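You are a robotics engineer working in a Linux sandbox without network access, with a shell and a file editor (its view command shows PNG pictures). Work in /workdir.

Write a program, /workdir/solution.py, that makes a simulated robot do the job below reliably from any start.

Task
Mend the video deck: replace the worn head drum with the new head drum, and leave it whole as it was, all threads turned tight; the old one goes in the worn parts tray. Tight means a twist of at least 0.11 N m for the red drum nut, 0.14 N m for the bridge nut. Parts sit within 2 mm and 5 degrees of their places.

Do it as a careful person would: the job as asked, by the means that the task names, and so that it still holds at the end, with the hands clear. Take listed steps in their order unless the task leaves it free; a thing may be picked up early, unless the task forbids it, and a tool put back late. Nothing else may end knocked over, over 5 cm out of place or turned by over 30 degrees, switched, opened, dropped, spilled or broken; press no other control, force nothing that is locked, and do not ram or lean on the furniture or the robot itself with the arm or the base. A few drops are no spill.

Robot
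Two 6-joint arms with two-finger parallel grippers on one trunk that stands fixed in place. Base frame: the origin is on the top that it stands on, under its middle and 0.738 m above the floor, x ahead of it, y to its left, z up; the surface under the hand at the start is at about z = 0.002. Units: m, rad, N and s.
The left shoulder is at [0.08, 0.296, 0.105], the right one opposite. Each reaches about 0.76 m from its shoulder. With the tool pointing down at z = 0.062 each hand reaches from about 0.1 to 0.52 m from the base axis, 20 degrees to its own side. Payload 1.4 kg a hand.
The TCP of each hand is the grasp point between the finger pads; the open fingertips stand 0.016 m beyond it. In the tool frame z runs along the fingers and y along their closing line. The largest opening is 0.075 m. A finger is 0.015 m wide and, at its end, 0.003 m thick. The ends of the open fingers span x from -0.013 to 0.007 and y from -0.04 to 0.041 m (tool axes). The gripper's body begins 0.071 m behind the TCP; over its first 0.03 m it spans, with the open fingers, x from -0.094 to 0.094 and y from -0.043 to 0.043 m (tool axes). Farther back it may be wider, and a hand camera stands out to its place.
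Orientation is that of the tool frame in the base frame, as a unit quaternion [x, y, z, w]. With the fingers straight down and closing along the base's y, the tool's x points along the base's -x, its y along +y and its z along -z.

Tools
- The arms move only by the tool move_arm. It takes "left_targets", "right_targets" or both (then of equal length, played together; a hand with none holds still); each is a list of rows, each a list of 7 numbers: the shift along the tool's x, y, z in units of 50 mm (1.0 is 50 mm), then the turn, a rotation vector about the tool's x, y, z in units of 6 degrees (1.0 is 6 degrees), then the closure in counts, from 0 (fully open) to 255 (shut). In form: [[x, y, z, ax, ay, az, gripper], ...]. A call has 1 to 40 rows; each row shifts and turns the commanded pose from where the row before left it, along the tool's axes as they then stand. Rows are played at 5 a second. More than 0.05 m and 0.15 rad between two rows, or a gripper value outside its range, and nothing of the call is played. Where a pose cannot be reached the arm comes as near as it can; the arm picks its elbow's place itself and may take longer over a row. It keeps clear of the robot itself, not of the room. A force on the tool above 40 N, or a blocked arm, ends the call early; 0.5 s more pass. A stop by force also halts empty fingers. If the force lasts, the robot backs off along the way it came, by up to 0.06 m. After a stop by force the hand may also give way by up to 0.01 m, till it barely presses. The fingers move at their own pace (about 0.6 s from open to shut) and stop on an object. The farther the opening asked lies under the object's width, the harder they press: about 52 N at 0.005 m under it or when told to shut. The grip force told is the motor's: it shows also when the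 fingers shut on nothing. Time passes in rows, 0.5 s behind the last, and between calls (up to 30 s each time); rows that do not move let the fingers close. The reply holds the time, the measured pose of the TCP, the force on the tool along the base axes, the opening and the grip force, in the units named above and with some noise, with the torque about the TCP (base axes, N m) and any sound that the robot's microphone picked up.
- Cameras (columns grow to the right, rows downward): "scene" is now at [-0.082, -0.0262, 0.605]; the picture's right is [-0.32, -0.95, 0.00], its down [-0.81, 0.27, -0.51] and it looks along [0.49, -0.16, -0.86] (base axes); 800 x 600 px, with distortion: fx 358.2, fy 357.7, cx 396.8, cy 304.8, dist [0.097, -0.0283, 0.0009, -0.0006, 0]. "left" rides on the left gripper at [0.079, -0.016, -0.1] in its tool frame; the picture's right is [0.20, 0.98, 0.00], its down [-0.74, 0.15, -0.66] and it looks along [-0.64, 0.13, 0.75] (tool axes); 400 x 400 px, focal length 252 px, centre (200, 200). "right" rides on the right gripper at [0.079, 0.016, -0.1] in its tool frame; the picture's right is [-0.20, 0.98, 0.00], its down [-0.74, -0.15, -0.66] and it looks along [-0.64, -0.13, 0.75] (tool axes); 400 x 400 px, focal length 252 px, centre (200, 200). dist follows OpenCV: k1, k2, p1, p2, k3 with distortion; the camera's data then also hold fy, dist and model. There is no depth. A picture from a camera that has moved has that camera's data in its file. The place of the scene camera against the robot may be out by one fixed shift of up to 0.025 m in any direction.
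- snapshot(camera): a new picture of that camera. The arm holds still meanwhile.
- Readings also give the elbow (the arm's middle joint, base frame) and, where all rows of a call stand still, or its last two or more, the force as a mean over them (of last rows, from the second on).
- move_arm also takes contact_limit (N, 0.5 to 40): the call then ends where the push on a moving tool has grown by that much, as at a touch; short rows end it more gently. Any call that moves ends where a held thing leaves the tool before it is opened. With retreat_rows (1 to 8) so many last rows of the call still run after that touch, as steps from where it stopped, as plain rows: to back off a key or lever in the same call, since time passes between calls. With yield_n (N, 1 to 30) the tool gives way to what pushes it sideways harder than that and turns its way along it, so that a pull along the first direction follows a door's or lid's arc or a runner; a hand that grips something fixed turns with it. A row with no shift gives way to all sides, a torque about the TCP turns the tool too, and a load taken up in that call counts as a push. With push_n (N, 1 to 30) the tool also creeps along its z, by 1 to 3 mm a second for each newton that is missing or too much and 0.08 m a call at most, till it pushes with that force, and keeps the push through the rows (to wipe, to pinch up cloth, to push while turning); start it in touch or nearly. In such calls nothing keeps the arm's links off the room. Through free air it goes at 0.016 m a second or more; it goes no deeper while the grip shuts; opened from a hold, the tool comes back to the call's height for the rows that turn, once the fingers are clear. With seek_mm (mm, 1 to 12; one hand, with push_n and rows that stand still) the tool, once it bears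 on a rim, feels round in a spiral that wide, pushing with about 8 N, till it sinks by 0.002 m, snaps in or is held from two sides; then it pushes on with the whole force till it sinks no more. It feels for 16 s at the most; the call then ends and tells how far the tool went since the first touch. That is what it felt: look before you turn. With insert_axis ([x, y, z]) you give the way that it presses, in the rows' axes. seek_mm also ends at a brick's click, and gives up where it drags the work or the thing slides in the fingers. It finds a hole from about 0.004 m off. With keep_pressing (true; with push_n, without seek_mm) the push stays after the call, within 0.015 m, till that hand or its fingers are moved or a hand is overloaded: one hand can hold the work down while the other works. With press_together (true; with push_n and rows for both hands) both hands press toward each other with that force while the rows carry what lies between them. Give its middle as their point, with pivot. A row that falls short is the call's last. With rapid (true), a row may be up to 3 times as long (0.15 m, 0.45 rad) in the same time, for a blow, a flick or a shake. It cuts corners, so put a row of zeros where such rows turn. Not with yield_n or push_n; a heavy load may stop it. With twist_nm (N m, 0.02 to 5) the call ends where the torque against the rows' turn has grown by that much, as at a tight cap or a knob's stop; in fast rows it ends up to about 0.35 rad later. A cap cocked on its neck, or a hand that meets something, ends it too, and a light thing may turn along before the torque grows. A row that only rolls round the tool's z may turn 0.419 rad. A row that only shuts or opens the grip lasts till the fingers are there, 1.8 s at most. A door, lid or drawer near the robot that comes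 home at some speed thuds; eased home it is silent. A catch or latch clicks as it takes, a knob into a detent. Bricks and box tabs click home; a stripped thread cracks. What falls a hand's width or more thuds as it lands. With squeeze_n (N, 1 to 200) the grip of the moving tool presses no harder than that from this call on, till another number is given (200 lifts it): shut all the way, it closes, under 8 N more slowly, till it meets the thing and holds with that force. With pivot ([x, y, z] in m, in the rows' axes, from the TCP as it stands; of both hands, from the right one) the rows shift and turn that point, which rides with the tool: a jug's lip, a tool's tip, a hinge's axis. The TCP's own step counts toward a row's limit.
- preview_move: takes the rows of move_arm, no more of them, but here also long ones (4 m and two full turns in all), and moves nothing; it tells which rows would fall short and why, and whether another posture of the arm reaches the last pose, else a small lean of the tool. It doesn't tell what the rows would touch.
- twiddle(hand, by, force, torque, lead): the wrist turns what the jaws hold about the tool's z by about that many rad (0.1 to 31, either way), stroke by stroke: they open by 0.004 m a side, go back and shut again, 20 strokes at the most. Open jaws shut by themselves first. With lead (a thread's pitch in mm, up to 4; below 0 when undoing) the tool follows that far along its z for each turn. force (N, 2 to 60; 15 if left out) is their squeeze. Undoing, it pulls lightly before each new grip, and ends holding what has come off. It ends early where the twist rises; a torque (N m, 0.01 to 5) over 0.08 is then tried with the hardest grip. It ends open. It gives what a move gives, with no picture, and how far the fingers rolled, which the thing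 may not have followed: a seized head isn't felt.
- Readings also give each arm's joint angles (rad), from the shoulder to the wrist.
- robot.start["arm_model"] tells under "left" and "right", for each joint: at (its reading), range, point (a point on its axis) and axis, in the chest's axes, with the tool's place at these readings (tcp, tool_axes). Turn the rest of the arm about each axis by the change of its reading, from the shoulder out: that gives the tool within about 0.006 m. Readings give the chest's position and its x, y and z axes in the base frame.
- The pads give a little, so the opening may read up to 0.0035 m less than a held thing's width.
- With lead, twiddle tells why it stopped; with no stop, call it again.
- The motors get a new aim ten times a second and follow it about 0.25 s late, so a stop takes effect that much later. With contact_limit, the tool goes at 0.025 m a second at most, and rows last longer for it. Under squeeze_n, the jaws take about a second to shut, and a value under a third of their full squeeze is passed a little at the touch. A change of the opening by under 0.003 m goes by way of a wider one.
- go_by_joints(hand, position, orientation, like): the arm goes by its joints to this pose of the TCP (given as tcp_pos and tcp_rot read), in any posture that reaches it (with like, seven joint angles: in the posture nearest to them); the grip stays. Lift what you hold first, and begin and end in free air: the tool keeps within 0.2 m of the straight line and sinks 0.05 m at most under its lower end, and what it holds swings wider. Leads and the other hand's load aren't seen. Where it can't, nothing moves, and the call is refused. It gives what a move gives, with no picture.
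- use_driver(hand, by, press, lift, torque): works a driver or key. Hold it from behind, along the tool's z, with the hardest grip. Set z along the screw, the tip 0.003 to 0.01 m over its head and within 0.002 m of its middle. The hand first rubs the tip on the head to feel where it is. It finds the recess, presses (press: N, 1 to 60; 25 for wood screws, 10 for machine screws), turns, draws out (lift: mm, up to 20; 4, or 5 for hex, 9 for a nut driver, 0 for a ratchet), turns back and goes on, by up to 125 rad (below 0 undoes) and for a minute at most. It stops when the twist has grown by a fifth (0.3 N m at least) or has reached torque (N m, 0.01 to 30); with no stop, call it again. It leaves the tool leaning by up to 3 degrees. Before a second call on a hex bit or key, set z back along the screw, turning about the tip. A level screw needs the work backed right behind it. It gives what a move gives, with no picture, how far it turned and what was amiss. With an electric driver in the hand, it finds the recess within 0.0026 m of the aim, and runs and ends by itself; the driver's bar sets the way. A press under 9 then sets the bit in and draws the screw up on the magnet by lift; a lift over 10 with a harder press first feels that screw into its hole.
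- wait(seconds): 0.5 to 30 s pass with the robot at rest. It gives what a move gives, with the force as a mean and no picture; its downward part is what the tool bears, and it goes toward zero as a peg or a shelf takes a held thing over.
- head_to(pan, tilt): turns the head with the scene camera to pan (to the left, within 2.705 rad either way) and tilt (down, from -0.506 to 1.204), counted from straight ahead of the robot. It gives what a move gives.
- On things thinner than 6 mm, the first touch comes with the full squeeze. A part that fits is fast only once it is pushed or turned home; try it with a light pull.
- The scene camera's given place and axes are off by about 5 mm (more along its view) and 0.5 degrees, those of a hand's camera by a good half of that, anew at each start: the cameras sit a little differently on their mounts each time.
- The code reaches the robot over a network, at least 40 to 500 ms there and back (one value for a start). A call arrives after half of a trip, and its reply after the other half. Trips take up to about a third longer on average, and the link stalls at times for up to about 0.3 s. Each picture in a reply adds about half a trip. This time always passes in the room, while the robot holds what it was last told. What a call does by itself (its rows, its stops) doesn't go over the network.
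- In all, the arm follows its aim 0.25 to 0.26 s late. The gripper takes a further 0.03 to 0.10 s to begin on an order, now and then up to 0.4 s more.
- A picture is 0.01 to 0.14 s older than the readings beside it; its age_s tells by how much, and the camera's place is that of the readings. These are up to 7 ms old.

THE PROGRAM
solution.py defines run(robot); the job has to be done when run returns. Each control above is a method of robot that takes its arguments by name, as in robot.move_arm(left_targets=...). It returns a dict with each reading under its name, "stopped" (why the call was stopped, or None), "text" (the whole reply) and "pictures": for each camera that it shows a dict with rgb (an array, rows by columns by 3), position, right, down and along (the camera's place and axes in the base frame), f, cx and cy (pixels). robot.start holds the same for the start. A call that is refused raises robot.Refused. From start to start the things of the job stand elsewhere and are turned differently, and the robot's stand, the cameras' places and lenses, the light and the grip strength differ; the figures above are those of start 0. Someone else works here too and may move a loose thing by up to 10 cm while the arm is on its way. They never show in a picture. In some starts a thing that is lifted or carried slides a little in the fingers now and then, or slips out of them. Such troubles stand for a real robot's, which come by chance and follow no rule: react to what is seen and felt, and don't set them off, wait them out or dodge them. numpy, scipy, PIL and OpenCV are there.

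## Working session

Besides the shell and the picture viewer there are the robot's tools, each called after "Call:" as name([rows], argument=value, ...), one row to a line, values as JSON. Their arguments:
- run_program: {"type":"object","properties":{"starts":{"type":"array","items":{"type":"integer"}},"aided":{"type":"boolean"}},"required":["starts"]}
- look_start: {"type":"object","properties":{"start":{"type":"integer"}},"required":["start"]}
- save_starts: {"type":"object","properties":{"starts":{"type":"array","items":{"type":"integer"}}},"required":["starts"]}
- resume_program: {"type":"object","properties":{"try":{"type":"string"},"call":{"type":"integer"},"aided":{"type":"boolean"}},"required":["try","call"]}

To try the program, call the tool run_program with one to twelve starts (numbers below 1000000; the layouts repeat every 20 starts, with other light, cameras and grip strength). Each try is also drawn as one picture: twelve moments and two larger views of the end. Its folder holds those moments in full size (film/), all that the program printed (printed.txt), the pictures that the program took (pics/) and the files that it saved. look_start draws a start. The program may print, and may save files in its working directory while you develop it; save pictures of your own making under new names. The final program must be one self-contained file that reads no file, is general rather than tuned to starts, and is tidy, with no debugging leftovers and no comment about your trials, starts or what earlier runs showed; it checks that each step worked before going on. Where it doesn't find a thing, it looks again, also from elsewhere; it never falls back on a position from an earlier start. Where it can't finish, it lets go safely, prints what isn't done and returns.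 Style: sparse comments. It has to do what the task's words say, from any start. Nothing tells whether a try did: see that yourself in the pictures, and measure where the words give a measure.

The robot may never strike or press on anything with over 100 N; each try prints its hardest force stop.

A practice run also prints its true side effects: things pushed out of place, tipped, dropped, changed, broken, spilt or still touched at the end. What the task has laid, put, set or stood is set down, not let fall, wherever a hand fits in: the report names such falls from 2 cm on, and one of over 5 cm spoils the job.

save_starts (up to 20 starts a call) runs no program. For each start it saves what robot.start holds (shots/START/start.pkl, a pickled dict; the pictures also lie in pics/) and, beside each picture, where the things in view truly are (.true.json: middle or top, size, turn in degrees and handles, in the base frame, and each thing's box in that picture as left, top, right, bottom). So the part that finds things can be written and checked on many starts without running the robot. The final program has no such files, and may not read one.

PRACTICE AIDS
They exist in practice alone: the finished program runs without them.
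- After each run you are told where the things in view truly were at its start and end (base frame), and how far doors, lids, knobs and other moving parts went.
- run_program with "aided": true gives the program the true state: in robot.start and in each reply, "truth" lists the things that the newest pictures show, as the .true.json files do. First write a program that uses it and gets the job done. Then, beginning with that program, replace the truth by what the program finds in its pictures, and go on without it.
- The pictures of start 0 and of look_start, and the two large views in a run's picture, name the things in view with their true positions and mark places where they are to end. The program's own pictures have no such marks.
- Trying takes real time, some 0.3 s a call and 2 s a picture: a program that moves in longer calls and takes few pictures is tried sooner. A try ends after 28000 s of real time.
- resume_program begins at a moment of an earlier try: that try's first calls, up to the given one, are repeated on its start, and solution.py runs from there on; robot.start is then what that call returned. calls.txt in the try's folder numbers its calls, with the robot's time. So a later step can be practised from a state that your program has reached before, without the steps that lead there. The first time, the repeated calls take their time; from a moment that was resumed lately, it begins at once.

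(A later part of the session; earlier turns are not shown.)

```bash
cd /workdir; cat src/a_vision.py
```

```text
"""Swap the head drum of a video deck, using the right arm.

Lengths are in mm and poses are 4x4 matrices in the base frame. Things are found
by fitting edge models to pictures. The deck also serves as the gauge against
which the readings of the soft arm are corrected.
"""
import copy
from collections import namedtuple
from functools import partial

import cv2
import numpy as np
from scipy.spatial.transform import Rotation

UP = np.array([0.0, 0.0, 1.0])
ARM_AXIS = np.array([60.0, -300.0, 0.0])
PINCH = np.array([-3.0, 0.0, 9.0])  # the point between the pads, in the tool frame
SAFE_HEIGHT = 155
PITCH = 0.8
THREAD_LENGTH = 5.0
SQUEEZE = 35


class Mishap(Exception):
    """A step went wrong in a way that another go may put right."""


# ---------------------------------------------------------------- geometry

def frame(turn=np.eye(3), place=(0, 0, 0)):
    pose = np.eye(4)
    pose[:3, :3], pose[:3, 3] = turn, place
    return pose


def rot(vector):
    return cv2.Rodrigues(np.array(vector, float))[0]


def rz(degrees):
    return rot(UP * np.radians(degrees))


def rotvec(turn):
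    return Rotation.from_matrix(turn).as_rotvec()


def inv(pose):
    return frame(pose[:3, :3].T, -pose[:3, :3].T @ pose[:3, 3])


def apply(pose, points):
    return np.asarray(points) @ pose[:3, :3].T + pose[:3, 3]


def unit(vectors):
    return vectors / np.maximum(np.linalg.norm(vectors, axis=-1, keepdims=True), 1e-9)


def shift(pose, by):
    return frame(pose[:3, :3], pose[:3, 3] + by)


def about(point, vector):
    turn = rot(vector)
    return frame(turn, point - turn @ point)


def twist(x):
    return frame(rot(x[3:]), x[:3])


def untwist(pose):
    return np.r_[pose[:3, 3], rotvec(pose[:3, :3])]


def wrap(degrees):
    return (degrees + 180) % 360 - 180


def heading(pose):
    return np.degrees(np.arctan2(-pose[0, 1], pose[1, 1]))


def tilt(pose):
    return np.degrees(np.arccos(np.clip(pose[2, 2], -1, 1)))


def level(pose, height):
    return frame(rz(heading(pose)), [pose[0, 3], pose[1, 3], height])


def apart(a, b):
    return np.hypot(*(a[:2, 3] - b[:2, 3]))


def azimuth(points):
    offset = np.asarray(points) - ARM_AXIS
    return np.degrees(np.arctan2(offset[..., 1], offset[..., 0]))


def radius(points):
    return np.linalg.norm((np.asarray(points) - ARM_AXIS)[..., :2], axis=-1)


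def polar(degrees, distance, height):
    return ARM_AXIS + rz(degrees) @ [distance, 0, height]


def hand(point, yaw, lean=0):
    """Tool pose with the pinch at a point, the fingers leaning forward from straight down."""
    turn = rz(yaw) @ rot([0, np.radians(180 - lean), 0])
    return frame(turn, np.asarray(point, float) - turn @ PINCH)


def lattice(span, step):
    ticks = np.arange(-(span // step), span // step + 1) * step
    return np.array([(x, y, 0.0) for x in ticks for y in ticks])


# ---------------------------------------------------------------- edge models

# A tint weighs the step in red, green and blue from outside an edge to inside it.
DARK, LIGHT, ANY = (-1 / 3,) * 3, (1 / 3,) * 3, (0, 0, 0)
YELLOW, WARM, RED, ORANGE = (0.5, 0.5, -1), (0.7, 0, -0.7), (1, -0.5, -0.5), (0.7, -0.7, 0)
GREEN, NOT_GREEN = (-0.5, 1, -0.5), (0.5, -1, 0.5)

Edges = namedtuple('Edges', 'points along outward tints')
Fit = namedtuple('Fit', 'pose share cov')


class Solid:
    """An upright cylinder (size: radius) or box (size: half sides). Without a tint it only hides."""

    def __init__(self, x, y, low, high, size, tint=None, count=12, yaw=0, rim=None):
        self.pose = frame(rz(yaw), (x, y, 0))
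        self.low, self.high, self.size = low, high, np.array(size, float)
        self.tint, self.count, self.rim = tint, count, rim
        self.opaque = high - low > 1.5

    def ring(self):
        if self.size.ndim == 0:
            angles = np.arange(self.count) * 2 * np.pi / self.count
            outward = np.c_[np.cos(angles), np.sin(angles), 0 * angles]
            return outward * self.size, outward
        points, outward = [], []
        for axis, count in enumerate(np.broadcast_to(self.count, 2)):
            for normal in np.eye(3)[1 - axis] * [[-1], [1]]:
                steps = (np.arange(count) + 0.5) / count * 2 - 1
                points += [normal + step * np.eye(3)[axis] for step in steps]
                outward += [normal] * count
        return np.array(points) * [*self.size, 0], np.array(outward)

    def flanks(self, eye):
        if self.size.ndim == 0:
            opening = np.arccos(min(self.size / (np.hypot(*eye[:2]) + 1e-6), 1))
            angles = np.arctan2(eye[1], eye[0]) + np.array([-opening, opening])
            outward = np.c_[np.cos(angles), np.sin(angles), 0 * angles][:2 if opening > 0.6 else 0]
            return outward * self.size, outward
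        outward = np.array([[1, 1, 0], [1, -1, 0], [-1, 1, 0], [-1, -1, 0.0]])
        corners = outward * [*self.size, 0]
        facing = (eye - corners) * outward > 0
        seen = facing[:, 0] != facing[:, 1]
        return corners[seen], outward[seen]

    def edges(self, eye):
        """The outline as seen from eye; with rim, the whole upper rim in place of the foot."""
        eye = apply(inv(self.pose), eye)
        points, outward = self.ring()
        near = ((eye - points) * outward).sum(1) > 0
        heights = np.where(near & (self.rim is None), self.low, self.high)
        found = [(points + np.outer(heights, UP), np.cross(UP, outward), outward)]
        if self.high - self.low > 4:
            points, outward = self.flanks(eye)
            for height in np.linspace(self.low, self.high, 9)[1::2]:
                found.append((points + UP * height, 0 * points + UP, outward))
        points, along, outward = map(np.vstack, zip(*found))
        back = self.pose[:3, :3].T
        return Edges(apply(self.pose, points), along @ back, outward @ back, 0 * points + self.tint)

    def hides(self, eye, points, pad=0.7):
        eye = apply(inv(self.pose), eye)
        rays = apply(inv(self.pose), points) - eye
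        rays[np.abs(rays) < 1e-9] = 1e-9
        spans = [np.array([[self.low - eye[2]], [self.high + pad - eye[2]]]) / rays[:, 2]]
        sides = np.array([[-1], [1]])
        if self.size.ndim == 0:
            a, b = (rays[:, :2] ** 2).sum(1), rays[:, :2] @ eye[:2]
            c = eye[:2] @ eye[:2] - (self.size + pad) ** 2
            spans.append((sides * np.sqrt(np.maximum(b * b - a * c, 0)) - b) / a)
        else:
            spans += [(sides * (self.size[k] + pad) - eye[k]) / rays[:, k] for k in (0, 1)]
        enter, leave = np.min(spans, 1).max(0), np.max(spans, 1).min(0)
        ahead = enter < 1 - (3 * pad + 0.5) / np.linalg.norm(rays, axis=1)
        return (enter < leave) & (leave > 0) & ahead & (points[:, 2] < self.high - 0.1)

    def gap(self, points):
        """Distance of points from the solid, taken as reaching down to the table."""
        local = apply(inv(self.pose), points)
        if self.size.ndim == 0:
            beside = np.linalg.norm(local[..., :2], axis=-1) - self.size
        else:
            beside = (np.abs(local[..., :2]) - self.size).max(-1)
        return np.maximum(beside, local[..., 2] - self.high)

    def hull(self):
        points = self.ring()[0]
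        return apply(self.pose, np.vstack([points + UP * self.low, points + UP * self.high]))

    def placed(self, pose, tinted):
        other = copy.copy(self)
        other.pose = level(pose, 0) @ self.pose
        other.low, other.high = self.low + pose[2, 3], self.high + pose[2, 3]
        other.tint = self.tint if tinted else None
        return other


class Strand:
    """A straight edge of something dark."""
    opaque, tint = False, DARK

    def __init__(self, start, end, outward, count):
        points = np.linspace(start, end, 2 * count + 1)[1::2]
        self.line = Edges(points, *(0 * points + row for row in (unit(end - start), outward, DARK)))

    def edges(self, eye):
        return self.line


def pick_rows(edges, rows):
    return Edges(*(column[rows] for column in edges))


def outline(model, eye):
    found = [(piece, piece.edges(eye)) for piece in model if piece.tint is not None]
    edges = Edges(*map(np.vstack, zip(*(edges for _, edges in found))))
    hidden = np.zeros(len(edges.points), bool)
    for solid in model:
        if solid.opaque:
            own = np.concatenate([[piece is solid] * len(e.points) for piece, e in found])
            hidden |= solid.hides(eye, edges.points) & ~own
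    return pick_rows(edges, ~hidden)


def deck_model():
    model = [Solid(0, 0, 25.5, 25.5, (120, 90), WARM, (30, 22)),
             Solid(-74, 71.5, 28, 28, (26, 11.5), WARM, (12, 6)),
             Solid(102, -8, 26.8, 46.3, 7.8, DARK, 20),
             Solid(0, 25, 22, 44, 33), Solid(0, 25, 44, 84, 3),
             Solid(-100, 12, 22, 40, (6, 6)), Solid(95, 68, 22, 44, (14, 12))]
    for side in (-1, 1):
        model += [Solid(50 * side, -56, 26.7, 31.2, 18.9, DARK, 36), Solid(50 * side, -56, 27, 44, 8),
                  Solid(43.1 * side, 2.8, 26.5, 26.5, (25.15, 3.4), DARK, (12, 2), yaw=82 * side),
                  Solid(64 * side, 25, 22, 91, 7.5), Solid(64 * side, 25, 91, 111, 2.5)]
        model += [Solid(104 * side, y, 27.5, 28.5, 2.3, LIGHT, 8) for y in (-74, 74)]
    for x, y in (40, -22), (-40, -22), (-88, -8), (92, -22):
        model += [Solid(x, y, 28.5, 30, 4.6, YELLOW), Solid(x, y, 27, 45, 2.5)]
    return model


def bridge_model():
    return [Solid(0, 0, 3.4, 12.3, (76.9, 15), GREEN, (30, 7)),
            Solid(0, 0, 12.6, 12.6, (30.2, 4.2), ORANGE, (15, 2)),
            Solid(-64, 0, 12.3, 12.3, 3.2, DARK), Solid(64, 0, 12.3, 12.3, 3.2, DARK)]


def bridge_nut_model():
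    return [Solid(0, 0, 4.2, 14, 10.9, WARM, 32), Solid(0, 0, 14, 14, 2.7, DARK)]


def drum_nut_model():
    return [Solid(0, 0, 5.1, 14, 12, RED, 32), Solid(0, 0, 14, 14, 3.2, DARK)]


def rotor_model():
    magnets = [Solid(*(rz(angle) @ [15.7, 0, 0])[:2], 10.2, 10.2, 3.3, WARM, 8) for angle in range(0, 360, 40)]
    return [Solid(0, 0, 0.9, 10, 21, ANY, 48), Solid(0, 0, 10, 10, 3.2, DARK, 16)] + magnets


def drum_model():
    return [Solid(0, 0, 0, 11.5, 31.1, ANY, 40, rim=True), Solid(0, 0, 12, 21.9, 13.9, ANY, 28, rim=True),
            Solid(0, 0, 12.65, 12.65, 24, GREEN, 48), Solid(0, 0, 12.65, 12.65, 16.9, NOT_GREEN, 32),
            Solid(0, 0, 22.5, 22.5, 3.2, DARK, 16)]


def tray_model():
    return [Solid(0, 0, 0, 30, (65, 65), YELLOW, 20), Solid(0, 0, 30, 30, (60, 60), DARK, 12)]


def finger_corners(opening):
    """Each finger's outline in the tool frame, from its outer root round the tip to its inner root."""
    left = [(5.7, -22.6, -48.4), (5.1, -7.5, -11.3), (5.1, -2.5, 15.7),
            (3.4, -0.4, 16.8), (-7.9, 0.0, 14.8), (-42.9, -2.0, -24.6)]
    right = [(4.5, 23.1, -49.1), (4.3, 7.6, -11.4), (4.1, 2.7, 16.7),
             (4.1, 0.0, 15.3), (-8.2, -0.6, 12.0), (-43.2, 1.4, -24.3)]
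    spread = np.array([0, opening / 2, 0])
    return left - spread, right + spread


def finger_model(opening):
    model = []
    for corners, side in zip(finger_corners(opening), (-1, 1)):
        outward = [(0, side, 0)] * 2 + [UP] + [(0, -side, 0)] * 2
        model += map(Strand, corners, corners[1:], outward, (16, 16, 2, 6, 24))
    return model


# ---------------------------------------------------------------- pictures

class View:
    """A picture without distortion, its camera's pose and the mask of what is not hidden in it."""

    def __init__(self, picture):
        image = picture['rgb']
        self.focal, self.middle = picture['f'], np.array([picture['cx'], picture['cy']]) - 0.5
        if 'dist' in picture:
            lens, plain = (np.array([[self.focal, 0, self.middle[0]], [0, fy, self.middle[1]], [0, 0, 1]])
                           for fy in (picture['fy'], self.focal))
            image = cv2.undistort(image, lens, np.array(picture['dist'], float), None, plain)
        axes = Rotation.from_matrix(np.c_[picture['right'], picture['down'], picture['along']])
        self.pose = frame(axes.as_matrix(), np.array(picture['position']) * 1000)
        self.image = image.astype(np.float32)
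        self.free = np.pad(np.ones(np.subtract(image.shape[:2], 6), bool), 3)
        self.slopes = None

    def pixels(self, points):
        local = (points - self.pose[:3, 3]) @ self.pose[:3, :3]
        return self.middle + self.focal * local[..., :2] / np.maximum(local[..., 2:], 1.0)

    def sample(self, layer, pixels):
        index = np.rint(pixels).astype(int)
        return layer[index[..., 1].clip(0, layer.shape[0] - 1), index[..., 0].clip(0, layer.shape[1] - 1)]

    def cover(self, polygon):
        mask = cv2.fillPoly(np.zeros(self.free.shape, np.uint8), [np.rint(polygon).astype(np.int32)], 1)
        self.free &= cv2.dilate(mask, cv2.getStructuringElement(cv2.MORPH_ELLIPSE, (7, 7))) == 0
        self.slopes = None

    def cover_thing(self, model, pose):
        points = apply(pose, np.vstack([solid.hull() for solid in model]))
        self.cover(cv2.convexHull(self.pixels(points).astype(np.float32)))

    def contrast(self):
        """Relative slope of each colour along the columns and the rows."""
        if self.slopes is None:
            smooth = cv2.GaussianBlur(self.image, (0, 0), 1.5)
            brightness = cv2.GaussianBlur(self.image, (0, 0), 3) + 12
            slopes = [cv2.Sobel(smooth, -1, *order, ksize=1) / brightness for order in ((1, 0), (0, 1))]
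            self.slopes = -1.5 * np.concatenate(slopes, 2) * self.free[..., None]
        return self.slopes

    def project(self, model, pose):
        """The model's visible edges with their pixels and outward normals."""
        edges = outline(model, apply(inv(pose), self.pose[:3, 3]))
        pixels = self.pixels(apply(pose, edges.points))
        along, outward = (self.pixels(apply(pose, edges.points + 0.1 * way)) - pixels
                          for way in (edges.along, edges.outward))
        normals = unit(along)[:, ::-1] * [-1, 1]
        return edges, pixels, normals * np.sign((outward * normals).sum(1, keepdims=True))

    def probe(self, pixels, normals, tints, reach):
        """Offset and strength of the likeliest edge along each normal."""
        offsets = np.arange(-reach - 3, reach + 3.1, 0.5)
        lines = pixels[:, None] + offsets[:, None] * normals[:, None]
        aside = normals[:, None, ::-1] * [-0.8, 0.8]
        profile = np.mean([cv2.remap(self.image, (lines + k * aside).astype(np.float32), None, cv2.INTER_LINEAR,
                                     borderMode=cv2.BORDER_REPLICATE) for k in (-1, 0, 1)], 0)
        profile = cv2.GaussianBlur(profile, (5, 1), 1.0)
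        steps, offsets = profile[:, :-4] - profile[:, 4:], offsets[2:-2]
        brightness = cv2.blur(profile, (13, 1))[:, 2:-2] + 12
        relative, untinted = steps / brightness, ~tints.any(1, keepdims=True)
        answer = np.where(untinted, 0.6 * np.linalg.norm(relative, axis=2), (relative * tints[:, None]).sum(2))
        peaks = (answer >= np.roll(answer, 1, 1)) & (answer > np.roll(answer, -1, 1)) & (np.abs(offsets) <= reach)
        rows, last = np.arange(len(pixels)), len(offsets) - 2
        best = np.argmax(peaks * answer * np.exp(-0.85 * (offsets / reach) ** 2), 1).clip(1, last)
        tints = np.where(untinted, 0.6 * unit(relative[rows, best]), tints)
        answer = (steps * (tints / brightness[rows, best])[:, None]).sum(2)
        around = np.array([[-1], [0], [1]])
        for _ in range(2):
            best = (best + np.argmax(answer[rows, best + around], 0) - 1).clip(1, last)
        a, b, c = answer[rows, best + around]
        found = offsets[best] + 0.25 * np.clip((a - c) / np.minimum(a - 2 * b + c, -1e-6), -1, 1)
        return found, b * (np.abs(found) <= reach)

    def track(self, model, prior, spread, reaches=(6, 4, 2, 2), centre=(0, 0, 0)):
        """Fit a model near a prior pose. spread is the prior's deviation in mm and rad about centre."""
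        info, x, pivot = np.diag(1 / np.square(spread)), np.zeros(6), frame(place=centre)

        def pose(x):
            return prior @ pivot @ twist(x) @ inv(pivot)

        for reach in reaches:
            edges, pixels, normals = self.project(model, pose(x))
            seen = self.sample(self.free, pixels)
            if seen.sum() < 12:
                return Fit(prior, 0.0, None)
            edges, pixels, normals = pick_rows(edges, seen), pixels[seen], normals[seen]
            offsets, strengths = self.probe(pixels, normals, edges.tints, reach)
            goals, trust = (pixels * normals).sum(1) + offsets, np.clip((strengths - 0.04) / 0.15, 0, 1)

            def miss(x):
                return goals - (self.pixels(apply(pose(x), edges.points)) * normals).sum(1)

            for _ in range(4):
                error = miss(x)
                slope = np.array([(error - miss(x + d)) / d.sum() for d in np.diag([0.01] * 3 + [1e-4] * 3)])
                weighted = slope * trust / (1 + (4 * error / reach) ** 2) ** 2 / (reach / 2) ** 2
                normal = weighted @ slope.T + info
                x = x + np.linalg.solve(normal, weighted @ error - info @ x)
        agreeing = ((np.abs(error) < 1) & (trust > 0.3)).sum()
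        return Fit(pose(x), agreeing / max(seen.sum(), 0.35 * len(seen)), np.linalg.inv(normal))

    def best_fit(self, model, starts, spread, reaches=(6, 4, 2, 2)):
        return max((self.track(model, start, spread, reaches) for start in starts), key=lambda fit: fit.share)

    def match(self, model, around, span, turns=(0,)):
        """Score and pose where the model fits best when slid and turned over the table."""
        slides = lattice(span, 2 * np.linalg.norm(around[:3, 3] - self.pose[:3, 3]) / self.focal)
        best = (0.0, around)
        for turn in turns:
            pose = around @ frame(rz(turn))
            edges, _, normals = self.project(model, pose)
            rows = np.flatnonzero(edges.tints.any(1))
            rows = rows[::len(rows) // 150 + 1]
            weights = (normals[rows, :, None] * edges.tints[rows, None]).reshape(-1, 6).astype(np.float32)
            slopes = self.sample(self.contrast(), self.pixels(apply(pose, edges.points[rows]) + slides[:, None]))
            scores = np.clip(np.einsum('spc,pc->sp', slopes, weights) / 0.12, -0.3, 1).mean(1)
            if scores.max() > best[0]:
                best = (scores.max(), shift(pose, slides[scores.argmax()]))
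        return best

    def search(self, model, height, turns, places):
        """Matches in tiles round the given places, the best first."""
        found = [self.match(model, frame(place=[*place[:2], height]), 52, turns) for place in places
                 if self.sample(self.free, self.pixels(place + lattice(50, 50))).any()]
        return sorted(found, key=lambda match: -match[0])

    def saturation(self, points):
        colours = self.sample(self.image, self.pixels(points))
        return np.median(np.ptp(colours, axis=1) / (colours.max(1) + 1))
```

```bash
cd /workdir; cat src/b_arm.py
```

```text
# ---------------------------------------------------------------- the arm

class Chain:
    """The right arm's joints as the robot describes them."""

    def __init__(self, start):
        model, chest = start['arm_model']['right'], np.array(start['chest position'])
        self.joints = [k for k, (low, high) in enumerate(model['range']) if high > low]
        self.points = (np.array(model['point'])[self.joints] + chest) * 1000
        self.axes = unit(np.array(model['axis'])[self.joints])
        self.angles = np.array(model['at'])[self.joints]
        self.low, self.high = np.array(model['range'])[self.joints].T
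        tool_axes = Rotation.from_matrix(np.array(model['tool_axes']).T).as_matrix()
        self.tool = frame(tool_axes, (np.array(model['tcp']) + chest) * 1000)

    def forward(self, angles):
        pose, axes, points = np.eye(4), [], []
        for axis, point, change in zip(self.axes, self.points, angles - self.angles):
            axes.append(pose[:3, :3] @ axis)
            points.append(apply(pose, point))
            pose = pose @ about(point, axis * change)
        return pose @ self.tool, np.array(axes), np.array(points)

    def solve(self, pose):
        """Least margin to a joint limit (below 0: out of reach), and the joints' axes and points."""
        angles, bearing = self.angles.copy(), azimuth(pose[:3, 3])
        angles[[0, 5]] = np.radians([bearing, wrap(bearing - heading(pose))])
        for _ in range(20):
            tool, axes, points = self.forward(angles)
            error = np.r_[(pose[:3, 3] - tool[:3, 3]) / 300, rotvec(pose[:3, :3] @ tool[:3, :3].T)]
            if np.abs(error).max() < 1e-4:
                return min(*(angles - self.low), *(self.high - angles), angles[2] - 0.56), axes, points
            slope = np.c_[np.cross(axes, tool[:3, 3] - points) / 300, axes]
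            step = np.linalg.solve(slope @ slope.T + 1e-4 * np.eye(6), slope @ error)
            angles += step * min(1, 0.5 / np.abs(step).max())
            angles[2] = max(angles[2], 0.2)
        return -1, axes, points


class Gauge:
    """Kalman filter over 6 joint offsets, 2 sags, the hand's mounting and the deck's x, y, z and yaw."""
    SPREAD = np.array([.015, .015, .02, .035, .035, .035, .003, .003, 2, 2, 2, .01, .01, .01, 15, 15, .7, .1])
    DRIFT = np.r_[np.zeros(14), 0.1, 0.1, 0, 0.0005]
    CENTRE = np.array([0, 0, 50.0])

    def __init__(self, start):
        self.chain = Chain(start)
        self.state, self.cov = np.zeros(18), np.diag(self.SPREAD ** 2)
        self.state[7:10] = 0.004, 2, -0.7

    def bend(self, read, axes, points, state):
        offsets = state[:6].copy()
        places = np.array([points[1:3].mean(0), points[2:4].mean(0), points[4], apply(read, -90 * UP)])
        weights = np.outer([1.2, 0.9, 0.4, 0.8], -0.0098 * UP)
        for joint, usual in (1, 5), (2, 4):
            load = np.cross(places - points[joint], weights)[joint - 1:].sum(0) @ axes[joint]
            offsets[joint] += state[5 + joint] * (load - usual)
        error = np.eye(4)
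        for axis, point, offset in zip(axes, points, offsets):
            error = error @ about(point, axis * offset)
        return error @ read @ twist(state[8:14])

    def true(self, read):
        return self.bend(read, *self.chain.solve(read)[1:], self.state)

    def aim(self, pose, rounds=3):
        """What must be commanded for the tool to be truly at pose."""
        read = pose
        for _ in range(rounds):
            read = read @ inv(self.true(read)) @ pose
        return read

    def reaches(self, pose, margin=0.05):
        return self.chain.solve(self.aim(pose, 1))[0] > margin

    def deck(self, state=None):
        state = self.state if state is None else state
        return frame(rot(UP * state[17]), state[14:17])

    def place_deck(self, pose):
        for k, value in zip((14, 15, 17), (*pose[:2, 3], np.radians(heading(pose)))):
            self.cov[k] = self.cov[:, k] = 0
            self.state[k], self.cov[k, k] = value, self.SPREAD[k] ** 2

    def update(self, read, seen, cov):
        """Take in the deck's pose as seen from the tool; say no if the deck must have moved."""
        axes, points = self.chain.solve(read)[1:]
        centre = frame(place=self.CENTRE)

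        def miss(state):
            return untwist(inv(self.bend(read, axes, points, state) @ seen @ centre) @ self.deck(state) @ centre)

        noise = cov + np.diag([0.4 ** 2] * 3 + [0.003 ** 2] * 3)
        prior, state = self.cov + np.diag(self.DRIFT ** 2), self.state
        for _ in range(3):
            error = miss(state)
            slope = np.array([(miss(state + d) - error) / d.sum() for d in np.diag(self.SPREAD * 1e-3)]).T
            scatter = slope @ prior @ slope.T + noise
            gain = prior @ slope.T @ np.linalg.inv(scatter)
            news = error + slope @ (self.state - state)
            state = self.state - gain @ news
        if news @ np.linalg.solve(scatter, news) > 60:
            return False
        self.state, self.cov = state, prior - gain @ scatter @ gain.T
        return True


def blend(start, end, k):
    turn = rotvec(end[:3, :3] @ start[:3, :3].T)
    return frame(rot(turn * k) @ start[:3, :3], start[:3, 3] * (1 - k) + end[:3, 3] * k)


def between(start, end, step, angle):
    way = untwist(inv(start) @ end)
    count = int(np.ceil(max(1, np.linalg.norm(way[:3]) / step, np.linalg.norm(way[3:]) / angle)))
    return [blend(start, end, k) for k in np.linspace(0, 1, count + 1)[1:]]


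def swivel(pose, centre, degrees, rise=0, step=18):
    parts = np.linspace(0, 1, int(abs(degrees) / step) + 2)[1:]
    return [shift(about(centre, UP * np.radians(degrees * k)) @ pose, UP * rise * k) for k in parts]


def closure_for(opening):
    return round(255 * (1 - opening / 75))


class Arm:
    """Moves the right hand to true poses and takes its pictures."""

    def __init__(self, robot):
        self.robot, self.reading = robot, robot.start
        self.gauge = Gauge(robot.start)
        self.command, self.goal, self.trim = self.read, self.at, np.zeros(4)
        self.closure, self.squeeze, self.adrift = 0, SQUEEZE, False
        self.mount = self.camera = inv(self.read) @ View(robot.start['pictures']['right']).pose

    @property
    def read(self):
        turn = Rotation.from_quat(self.reading['right_tcp_rot']).as_matrix()
        return frame(turn, np.array(self.reading['right_tcp_pos']) * 1000)

    @property
    def at(self):
        return self.gauge.true(self.read)

    @property
    def width(self):
        return self.reading['right_opening'] * 1000

    @property
    def torque(self):
        return self.reading['right_wrist_torque'][2]

    def call(self, name, **arguments):
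        try:
            reply = getattr(self.robot, name)(**arguments)
        except self.robot.Refused as refusal:
            raise Mishap(f'the robot refused: {refusal}') from refusal
        if 'right_tcp_pos' in reply:
            self.reading = reply
        return reply

    def play(self, commands, closures=None, **options):
        closures = closures or [self.closure] * len(commands)
        for first in range(0, len(commands), 40):
            rows, command = [], self.command
            for target, closure in zip(commands[first:first + 40], closures[first:first + 40]):
                step = untwist(inv(command) @ target)
                step = np.r_[step[:3].round(1), step[3:].round(4)]  # as the robot rounds them
                command = command @ twist(step)
                rows.append([*(step[:3] / 50).tolist(), *np.degrees(step[3:] / 6).tolist(), closure])
            reply = self.call('move_arm', right_targets=rows, squeeze_n=self.squeeze, **options)
            self.command, self.closure = command, rows[-1][-1]
            if reply['stopped'] or 'out of reach' in reply['text']:
                self.command, self.goal, self.adrift = self.read, self.at, True
                raise Mishap(f"the arm stopped: {reply['stopped'] or 'out of reach'}")

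    def aim(self, pose):
        turn = about(apply(pose, PINCH), UP * np.radians(self.trim[3]))
        return shift(self.gauge.aim(turn @ pose), self.trim[:3])

    def within_reach(self, pose):
        """The pose, leant outward as far as the arm needs to get there."""
        point = apply(pose, PINCH)
        axis = rz(azimuth(point)) @ [0, -1, 0]
        for lean in range(0, 61, 2):
            leant = about(point, axis * np.radians(lean)) @ pose
            if self.gauge.reaches(leant, 0.04):
                return leant
        raise Mishap('a place is out of reach')

    def go(self, *poses, step=30):
        path = [self.command]
        for pose in map(self.within_reach, poses):
            path += between(path[-1], self.aim(pose), step, 0.12)
        self.goal = poses[-1]
        self.play(path[1:])

    def move(self, by, step=6):
        self.go(shift(self.goal, by), step=step)

    def travel(self, pose):
        """Rise, swing round the arm's axis above everything and come down on pose."""
        bearings = [azimuth(end[:3, 3]) for end in (self.goal, pose)]
        swings = [about(ARM_AXIS, UP * np.radians(bearing)) for bearing in bearings]
        first, last = inv(swings[0]) @ self.goal, inv(swings[1]) @ pose
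        for end in first, last:
            end[0, 3], end[2, 3] = min(end[0, 3], ARM_AXIS[0] + 500), max(end[2, 3], SAFE_HEIGHT)
        count = max(len(between(first, last, 25, 0.1)), int(abs(bearings[1] - bearings[0]) / 4) + 1)
        path = between(self.goal, swings[0] @ first, 27, 1)
        for k in np.linspace(0, 1, count + 1)[1:]:
            path.append(about(ARM_AXIS, UP * np.radians(np.interp(k, (0, 1), bearings))) @ blend(first, last, k))
        self.trim = np.zeros(4)
        self.go(*path, *between(path[-1], pose, 27, 1))

    def correct(self, gain=0.9):
        """Allow for the lag of the soft joints in the moves to come; return it in x, y, z and yaw."""
        at = self.at
        miss = np.r_[apply(self.goal, PINCH) - apply(at, PINCH), wrap(heading(self.goal) - heading(at))]
        self.trim = np.clip(self.trim + gain * miss, -10, 10)
        return miss

    def settle(self):
        for _ in range(5):
            trim = self.trim
            if np.abs(self.correct() * [1, 1, 0.7, 1]).max() < 1:
                self.trim = trim
                break
            self.go(self.goal, step=4)

    def lift(self, height):
        self.trim[2] = 0
        self.move(height * UP, step=10)

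    def sink(self, depth):
        """Go down in short steps; say whether something held the hand up within depth."""
        heights = [self.at[2, 3]]
        while heights[0] - heights[-1] < depth:
            self.move(-3.5 * UP)
            heights.append(self.at[2, 3])
            if len(heights) > 3 and heights[-3] - heights[-1] < 1.5:
                return True
        return False

    def ease(self):
        """Stop pressing."""
        self.go(shift(self.goal, UP * (self.at[2, 3] - self.goal[2, 3] - 1)), step=4)

    def jaws(self, opening):
        self.play([self.command], [closure_for(opening)])

    def regain(self):
        """After a stop the commanded pose is unknown, so give the robot a known one."""
        pose = self.read
        self.call('go_by_joints', hand='right', position=(pose[:3, 3] / 1000).tolist(),
                  orientation=Rotation.from_matrix(pose[:3, :3]).as_quat().tolist(),
                  like=list(self.reading['right_joint angles']))
        self.command, self.goal, self.adrift = pose, self.gauge.true(pose), False

    def picture(self):
        view = View(self.call('snapshot', camera='right')['pictures']['right'])
        view.read = view.pose @ inv(self.mount)
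        view.tool = self.gauge.true(view.read)
        view.pose = view.tool @ self.camera
        return view

    def look(self):
        view = self.picture()
        for corners in finger_corners(self.width):
            inner, outer = view.pixels(apply(view.tool, corners[[-1, 0]]))
            pixels = view.pixels(apply(view.tool, corners))
            view.cover(np.vstack([pixels, 3 * inner - 2 * pixels[-2], 3 * outer - 2 * pixels[1]]))
        view.free[305:] = False
        return view

    def place_camera(self):
        """Find the camera's true seat on the hand from the fingers in its picture."""
        view = self.picture()
        fit = view.track(finger_model(self.width), view.pose @ inv(self.mount), [3] * 3 + [0.007] * 3,
                         (12, 8, 5, 3, 2, 2), self.mount[:3, 3])
        if fit.share > 0.75:
            self.camera = inv(fit.pose) @ view.pose
        return fit.share > 0.75
```

```bash
cd /workdir; sed -n 1,340p src/c_job.py
```

```text
# ---------------------------------------------------------------- the job

LOOSE = [20, 20, 20, 0.1, 0.1, 0.1]
STANDBY = hand(polar(-92, 215, 165), -92, 10)
TABLE = [place for place in lattice(500, 100) + [400, -250, 0] if 130 < radius(place) < 730 and place[0] > 50]
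HEAD_AIMS = (-0.55, 0.9), (-0.15, 0.9), (-0.95, 0.8)
LOOKOUTS = [hand(polar(bearing, distance, 210), bearing) for bearing, distance in
            ((-8, 420), (-30, 420), (-28, 225), (-55, 225), (0, 255), (28, 255), (55, 255))]
MAP_CORNER, MAP_STEP = np.array([60.0, -780.0, 0.0]), 3
MAP = MAP_CORNER + MAP_STEP * np.dstack([*np.indices((160, 200)), np.zeros((160, 200))])


class Thing:
    """Something that lies loose. It looks the same when turned by period degrees (0: by any)."""
    threaded = seated = False

    def __init__(self, name, model, period):
        self.name, self.model, self.period = name, model, period
        self.turns = np.arange(0, period, 200 / model[0].size.max()) if period else [0]
        self.stances = [frame(place=UP * height) for height in (0, 10)]
        self.pose = self.anchor = None

    def spread(self, side, height):
        """Prior for a fit. A nut is too small to show its tilt or its distance well."""
        if self.threaded:
            return [side, side, height, 0.005, 0.005, 1e-4]
        return [4, 4, 4, 0.06, 0.06, 0.1 if self.period else 1e-4]


class Part(Thing):
    """A part of the deck, which goes over a stud or spindle that ends at height tip."""

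    def __init__(self, name, model, period, seat, tip, hold, opening, torque=None):
        super().__init__(name, model, period)
        self.seat, self.entry, self.hold = frame(place=seat), tip - seat[2], np.array(hold, float)
        self.width, self.opening = 2 * model[0].size.min(), opening
        self.torque, self.threaded, self.seated = torque, torque is not None, True
        self.bearing = self.swing = self.lean = self.grasp = None


def hand_points(opening):
    corners = np.array(finger_corners(opening))
    fingers = np.vstack([*corners, *(corners[:, 1:] + corners[:, :-1]) / 2])
    return np.vstack([fingers, [(x, y, -71) for x in (-60, 0, 50, 94) for y in (-43, 0, 43)]])


class Job:
    def __init__(self, robot):
        self.arm = Arm(robot)
        self.nuts = [Part(f'{end} bridge nut', bridge_nut_model(), 0, (x, 25, 103), 111, (0, 0, 11), 37, 0.14)
                     for end, x in (('first', -64), ('second', 64))]
        self.bridge = Part('bridge', bridge_model(), 180, (0, 25, 91), 111, (-8, 0, 8), 48)
        self.drum_nut = Part('drum nut', drum_nut_model(), 0, (0, 25, 76), 84, (0, 0, 11), 39, 0.11)
        self.rotor = Part('rotor', rotor_model(), 40, (0, 25, 66), 84, (0, 0, 8.5), 58)
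        self.worn, self.new = (Part(f'{age} head drum', drum_model(), 0, (0, 25, 44), 84, (0, 0, hold), 75)
                               for age, hold in (('worn', 11.5), ('new', 10)))
        self.new.seated = False
        for part in self.rotor, self.worn, self.new:
            part.stances += [frame(rot(rz(way) @ [0.25, 0, 0]), 8 * UP) for way in range(0, 360, 60)]
        self.tray = Thing('tray', tray_model(), 90)
        self.covers = [*self.nuts, self.bridge, self.drum_nut, self.rotor]
        self.parts = [*self.covers, self.worn, self.new]
        self.carried = self.held = self.gripped = None
        self.scene_shift, self.room, self.deck_known = np.zeros(3), None, False

    def steps(self):
        yield 'find the deck, the tray and the new head drum', self.prepare
        for part in self.covers:
            yield f'take off the {part.name}', partial(self.set_aside, part)
        yield 'put the worn head drum in the tray', self.discard
        for part in [self.new, *self.covers[::-1]]:
            yield f'fit the {part.name}', partial(self.refit, part)
        yield 'check the work', self.review

    @property
    def deck(self):
        return self.arm.gauge.deck()

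    # ------------------------------------------------------------ the deck

    def stack(self, tinted=(), skip=None):
        """The deck's model with the parts that are on it."""
        return deck_model() + [solid.placed(part.seat, part in tinted) for part in self.parts
                               if part.seated and part is not skip for solid in part.model]

    def overview(self, aim):
        self.arm.travel(STANDBY)
        self.arm.call('head_to', pan=aim[0], tilt=aim[1])
        view = View(self.arm.call('snapshot', camera='scene')['pictures']['scene'])
        view.pose = shift(view.pose, self.scene_shift)
        return view

    def find_deck(self):
        """Find the deck from above, then gauge the arm against it from several sides."""
        model = self.stack(tinted=[self.bridge, *self.nuts])
        places = [place for place in TABLE if radius(place) < 520 and abs(azimuth(place)) < 65]
        for aim in HEAD_AIMS:
            view = self.overview(aim)
            tiles = view.search(model, 0, range(0, 360, 10), places)[:4]
            starts = [view.match(model, pose, 12, range(-6, 7, 2))[1] for _, pose in tiles]
            fit = view.best_fit(model, starts, [5, 5, 15, 0.005, 0.005, 0.05], (4, 3, 2))
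            if fit.share > 0.45:
                break
        else:
            raise Mishap('the deck is not in sight')
        self.arm.gauge.place_deck(fit.pose)
        self.deck_known = False
        centre = fit.pose[:3, 3] * [1, 1, 0]
        bearing = azimuth(centre)
        for out, aside, height, yaw, lean in [(-50, 0, 175, 0, 5), (-10, 30, 150, -70, 10), (40, 10, 152, 0, 22),
                                              (0, -40, 145, 70, 10), (-60, 0, 200, 0, 20), (-100, 0, 145, 0, 0)]:
            point = centre + rz(bearing) @ [max(out, 215 - radius(centre)), aside, height]
            approach = self.arm.go if self.deck_known else self.arm.travel
            approach(hand(point, bearing + yaw, lean))
            self.watch_deck(self.look(), model=model)
        self.scene_shift = self.scene_shift + self.deck[:3, 3] - fit.pose[:3, 3]
        for part in self.parts:
            self.plan(part)

    def watch_deck(self, view, part=None, model=None):
        """Correct the gauge by this picture; return the deck's pose as it shows at the part's seat."""
        gauge, model = self.arm.gauge, model or self.stack(tinted=[self.bridge] if part in self.nuts else [])
        fit = view.track(model, self.deck, LOOSE, (5, 3, 2, 2), gauge.CENTRE)
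        if fit.share < 0.65:
            start = view.match(model, self.deck, 60, range(-12, 13, 3))[1]
            fit = view.track(model, start, LOOSE, (10, 6, 4, 3, 2, 2), gauge.CENTRE)
        self.deck_known = fit.share > 0.5
        if not self.deck_known:
            raise Mishap('the deck is not where it was')
        seen = inv(view.tool) @ fit.pose
        if not gauge.update(view.read, seen, fit.cov):
            gauge.place_deck(fit.pose)
            gauge.update(view.read, seen, fit.cov)
        view.tool = gauge.true(view.read)
        view.pose = view.tool @ self.arm.camera
        if part is None:
            return self.deck
        seat = part.seat[:3, 3]
        local = view.track(self.stack(), self.deck, [2, 2, 1, 0.003, 0.003, 0.005], (4, 2, 2), seat).pose
        return level(local @ frame(place=seat), apply(local, seat)[2]) @ frame(place=-seat)

    def plan(self, part):
        """Choose the widest swing and the least lean with which the arm can work at the part's seat."""
        seat = self.deck @ part.seat
        bearing = azimuth(seat[:3, 3])
        if not part.threaded:
            bearing += (heading(self.deck) - bearing + 90) % 180 - 90
        point = seat[:3, 3] + rz(bearing) @ part.hold
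        for swing in (60, 45, 35) if part.threaded else (0,):
            for lean in range(0, 21, 3):
                if all(self.arm.gauge.reaches(hand(point + UP * lift, bearing + k * swing, lean))
                       for lift in (part.entry + 4, 0) for k in (0, -1, 1)):
                    part.bearing, part.swing, part.lean = bearing, swing, lean
                    part.grasp = inv(seat) @ hand(point, bearing, lean)
                    return
        raise Mishap(f'the seat of the {part.name} is out of reach')

    def sight_seated(self, part, lift=0):
        """The part's pose on its stud or spindle, and its height over its seat."""
        view = self.look()
        seat = self.watch_deck(view, part) @ part.seat
        turns = range(-16, 17, 8) if part is self.rotor else [0]
        starts = [shift(seat, UP * lift) @ frame(rz(turn)) for turn in turns]
        fit = view.best_fit(part.model, starts, part.spread(0.3, 4), (8, 5, 3, 2))
        if fit.share < 0.5 or apart(fit.pose, seat) > 4:
            part.seated, part.pose, part.anchor = False, level(seat, 0), None
            raise Mishap(f'the {part.name} is not on its seat')
        return fit.pose, fit.pose[2, 3] - seat[2, 3]

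    # ------------------------------------------------------------ loose things

    def look(self):
        view = self.arm.look()
        if self.carried:
            self.check_grip(view)
            view.cover_thing(self.carried.model, view.tool @ self.held)
        return view

    def sight(self, view, thing, guess):
        """Fit a loose thing round a guess, flat or else propped up on something."""
        fit = view.track(thing.model, guess, thing.spread(5, 0.3), (9, 5, 3, 2))
        if fit.share < 0.8:
            starts = [view.match(thing.model, guess, 20)[1]]
            for stance in thing.stances:
                starts.append(view.match(thing.model, level(guess, 0) @ stance, 60, thing.turns)[1])
            other = view.best_fit(thing.model, starts, thing.spread(5, 6), (8, 5, 3, 2))
            fit = other if other.share > fit.share else fit
        if fit.share < 0.6 or self.is_other(thing, fit.pose):
            return False
        thing.pose, thing.anchor = fit.pose, (view.read, inv(view.tool) @ fit.pose)
        return True

    def is_other(self, thing, pose):
        """Whether something of the same look is known to be there."""
        for twins in self.nuts, (self.worn, self.new):
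            for twin in twins:
                if thing in twins and twin is not thing and twin is not self.carried:
                    there = self.deck @ twin.seat if twin.seated else twin.pose
                    if there is not None and apart(there, pose) < 0.7 * twin.width:
                        return True
        return False

    def candidates(self, view, thing, places):
        """Likely places in a wide picture. Drawings have paper round them, real things the table."""
        found = []
        for _, start in view.search(thing.model, 4, thing.turns, places)[:8]:
            fit = view.track(thing.model, start, thing.spread(5, 6), (4, 3, 2))
            if (fit.share > 0.58 and radius(fit.pose[:3, 3]) < 720 and not self.is_other(thing, fit.pose)
                    and view.saturation(apply(start, thing.model[0].ring()[0] * 1.5)) > 0.17
                    and all(apart(start, other.pose) > 40 for other in found)):
                found.append(Fit(start, fit.share, None))
        return [fit.pose for fit in sorted(found, key=lambda fit: -fit.share)[:2]]

    def guesses(self, thing):
        if thing.anchor:
            pose = self.arm.gauge.true(thing.anchor[0]) @ thing.anchor[1]
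            thing.pose = level(pose, pose[2, 3]) if thing.threaded else pose
        if thing.pose is not None:
            last = thing.pose
            yield last
            self.hover(last, 170)
            yield from self.candidates(self.look(), thing, last[:3, 3] + lattice(100, 100))
        yield from self.candidates(self.overview(HEAD_AIMS[0]), thing, TABLE)
        for lookout in LOOKOUTS:
            self.arm.travel(lookout)
            yield from self.candidates(self.look(), thing, TABLE)
        for aim in HEAD_AIMS[1:]:
            yield from self.candidates(self.overview(aim), thing, TABLE)

    def hover(self, pose, height):
        """Go where the hand's camera sees a place from steeply above."""
        bearing, distance = azimuth(pose[:3, 3]), radius(pose[:3, 3])
        if distance > 480:
            tool = hand(polar(bearing, min(distance - 30, 490), max(height, 110)), bearing + 90)
        else:
            tool = hand(polar(bearing, max(distance, 215), height), bearing)
        while self.gap(apply(tool, hand_points(75))).min() < 25:
            tool = shift(tool, 10 * UP)
        self.arm.travel(tool)

    def locate(self, thing):
        for guess in self.guesses(thing):
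            self.hover(guess, 110 if thing is self.tray else 75)
            if self.sight(self.look(), thing, guess):
                return
        raise Mishap(f'the {thing.name} is not in sight')

    def gap(self, points, skip=None):
        """Distance of points from the deck and from the loose things."""
        things = [(self.stack(), self.deck)]
        things += [(thing.model[:2], thing.pose) for thing in [self.tray, *self.parts]
                   if thing.pose is not None and not thing.seated and thing not in (skip, self.carried)]
        return np.min([solid.gap(apply(inv(pose), points)) for model, pose in things for solid in model], 0)

    def map_table(self):
        """Note how far each point beside the deck is from anything but bare table."""
        seen, rough = np.zeros((2, *MAP.shape[:2]), bool)
        for lookout in LOOKOUTS[2:4]:
            self.arm.travel(lookout)
            view = self.arm.look()
            pixels = view.pixels(MAP)
            seen |= view.sample(view.free, pixels)
            rough |= view.sample(np.linalg.norm(view.contrast(), axis=2), pixels) > 0.33
        patches = cv2.connectedComponents((seen & ~rough).astype(np.uint8), connectivity=4)[1]
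        at_the_arm = patches[(radius(MAP) < 260) & (np.abs(azimuth(MAP) + 30) < 25) & (patches > 0)]
        self.room = MAP_STEP * cv2.distanceTransform(np.isin(patches, at_the_arm).astype(np.uint8), cv2.DIST_L2, 5)

    def room_at(self, points):
        cells = np.rint((points - MAP_CORNER) / MAP_STEP).astype(int)[..., :2].clip(0, np.subtract(self.room.shape, 1))
        return np.minimum(self.room[cells[..., 0], cells[..., 1]], self.gap(points * [1, 1, 0]) - 16)

    def choose_spot(self, part):
        """A bare place near the deck where the carried part can be laid and taken up again."""
        spots = MAP[::3, ::3].reshape(-1, 3)
        spots = spots[(np.abs(radius(spots) - 330) < 110) & (self.room_at(spots) > part.width / 2 + 10)]
        flat = frame(rz(-heading(inv(self.held))))
        steep = np.radians(max(0, 180 - tilt(inv(self.held)) - 42))
        flat = shift(frame(rot([0, steep, 0])) @ flat, UP * np.sin(steep) * part.width / 2)
        for spot in spots[np.argsort(np.linalg.norm(spots - self.deck[:3, 3], axis=1) + 0.5 * radius(spots))]:
            for turn in 0, 30, -30, 60, -60:
                pose = frame(rz(azimuth(spot) + turn), spot + UP) @ flat
                tool = pose @ inv(self.held)
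                points = apply(tool, hand_points(part.opening))
                low = np.vstack([apply(pose, part.model[0].hull()), points[points[:, 2] < 22]])
                if (self.room_at(low).min() > 9 and self.gap(points).min() > 15 and self.arm.gauge.reaches(tool)
                        and self.arm.gauge.reaches(hand(spot + 30 * UP, azimuth(spot) + turn, part.lean))
                        and radius(points).min() > 115):
                    return pose
        raise Mishap(f'there is no room for the {part.name}')

    def choose_grasp(self, part):
        """Turn and extra lean for taking a loose part: reachable, clear and as upright as can be."""
        options = []
        for turn in range(0, 360, part.period or 15):
            pose = part.pose @ frame(rz(turn))
            askew = abs(wrap(heading(pose @ part.grasp) - azimuth(pose[:3, 3])))
            for lean in range(0, 61, 3) if askew < 100 else ():
                grasp = part.grasp @ about(PINCH, [0, -np.radians(lean), 0])
                if self.arm.gauge.reaches(pose @ grasp, 0.08):
                    points = apply(pose @ grasp, hand_points(part.opening))
                    gap = min(self.gap(points, part).min(), points[:, 2].min() + 8, radius(points).min() - 100)
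                    options.append((lean + askew / 20 + 5 * max(0, 8 - gap), turn, lean, pose, grasp))
                    break
        if not options:
            raise Mishap(f'the {part.name} is out of reach')
        return min(options)[2:]

    # ------------------------------------------------------------ taking and laying down

    def close_on(self, part, pose):
        self.arm.jaws(0)
        if abs(self.arm.width + 0.7 - part.width) > 2.5:
            raise Mishap(f'the fingers missed the {part.name}')
        self.carry(part, pose)

    def carry(self, part, pose):
        self.gripped = inv(self.arm.at) @ pose
        self.gripped[1, 3] = 0
        self.carried, self.held, part.seated, part.anchor = part, self.gripped, False, None
        view = self.arm.look()
        fit = view.track(part.model, view.tool @ self.gripped, part.spread(2, 0.35))
        if fit.share > 0.6:
            self.held = self.gripped = inv(view.tool) @ fit.pose

    def check_grip(self, view):
        """See how the carried part lies in the fingers now: as taken, slid down, or else askew."""
        part, pose = self.carried, view.tool @ self.gripped
        if self.arm.width < part.width - 5:
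            raise Mishap(f'the {part.name} slipped out')
        fit = view.best_fit(part.model, [shift(pose, -UP * slide) for slide in (0, 3, 6, 9)], part.spread(0.4, 2))
        if fit.share < 0.55:
            starts = [view.match(part.model, view.tool @ about(PINCH, [0, angle, 0]) @ self.gripped, 10)[1]
                      for angle in ([0] if part.threaded else np.radians(range(-20, 21, 10)))]
            fit = view.best_fit(part.model, starts, part.spread(3, 4))
        if fit.share >= 0.55:
            self.held = inv(view.tool) @ fit.pose

    def release(self):
        part, self.carried = self.carried, None
        self.arm.jaws(part.opening)
```

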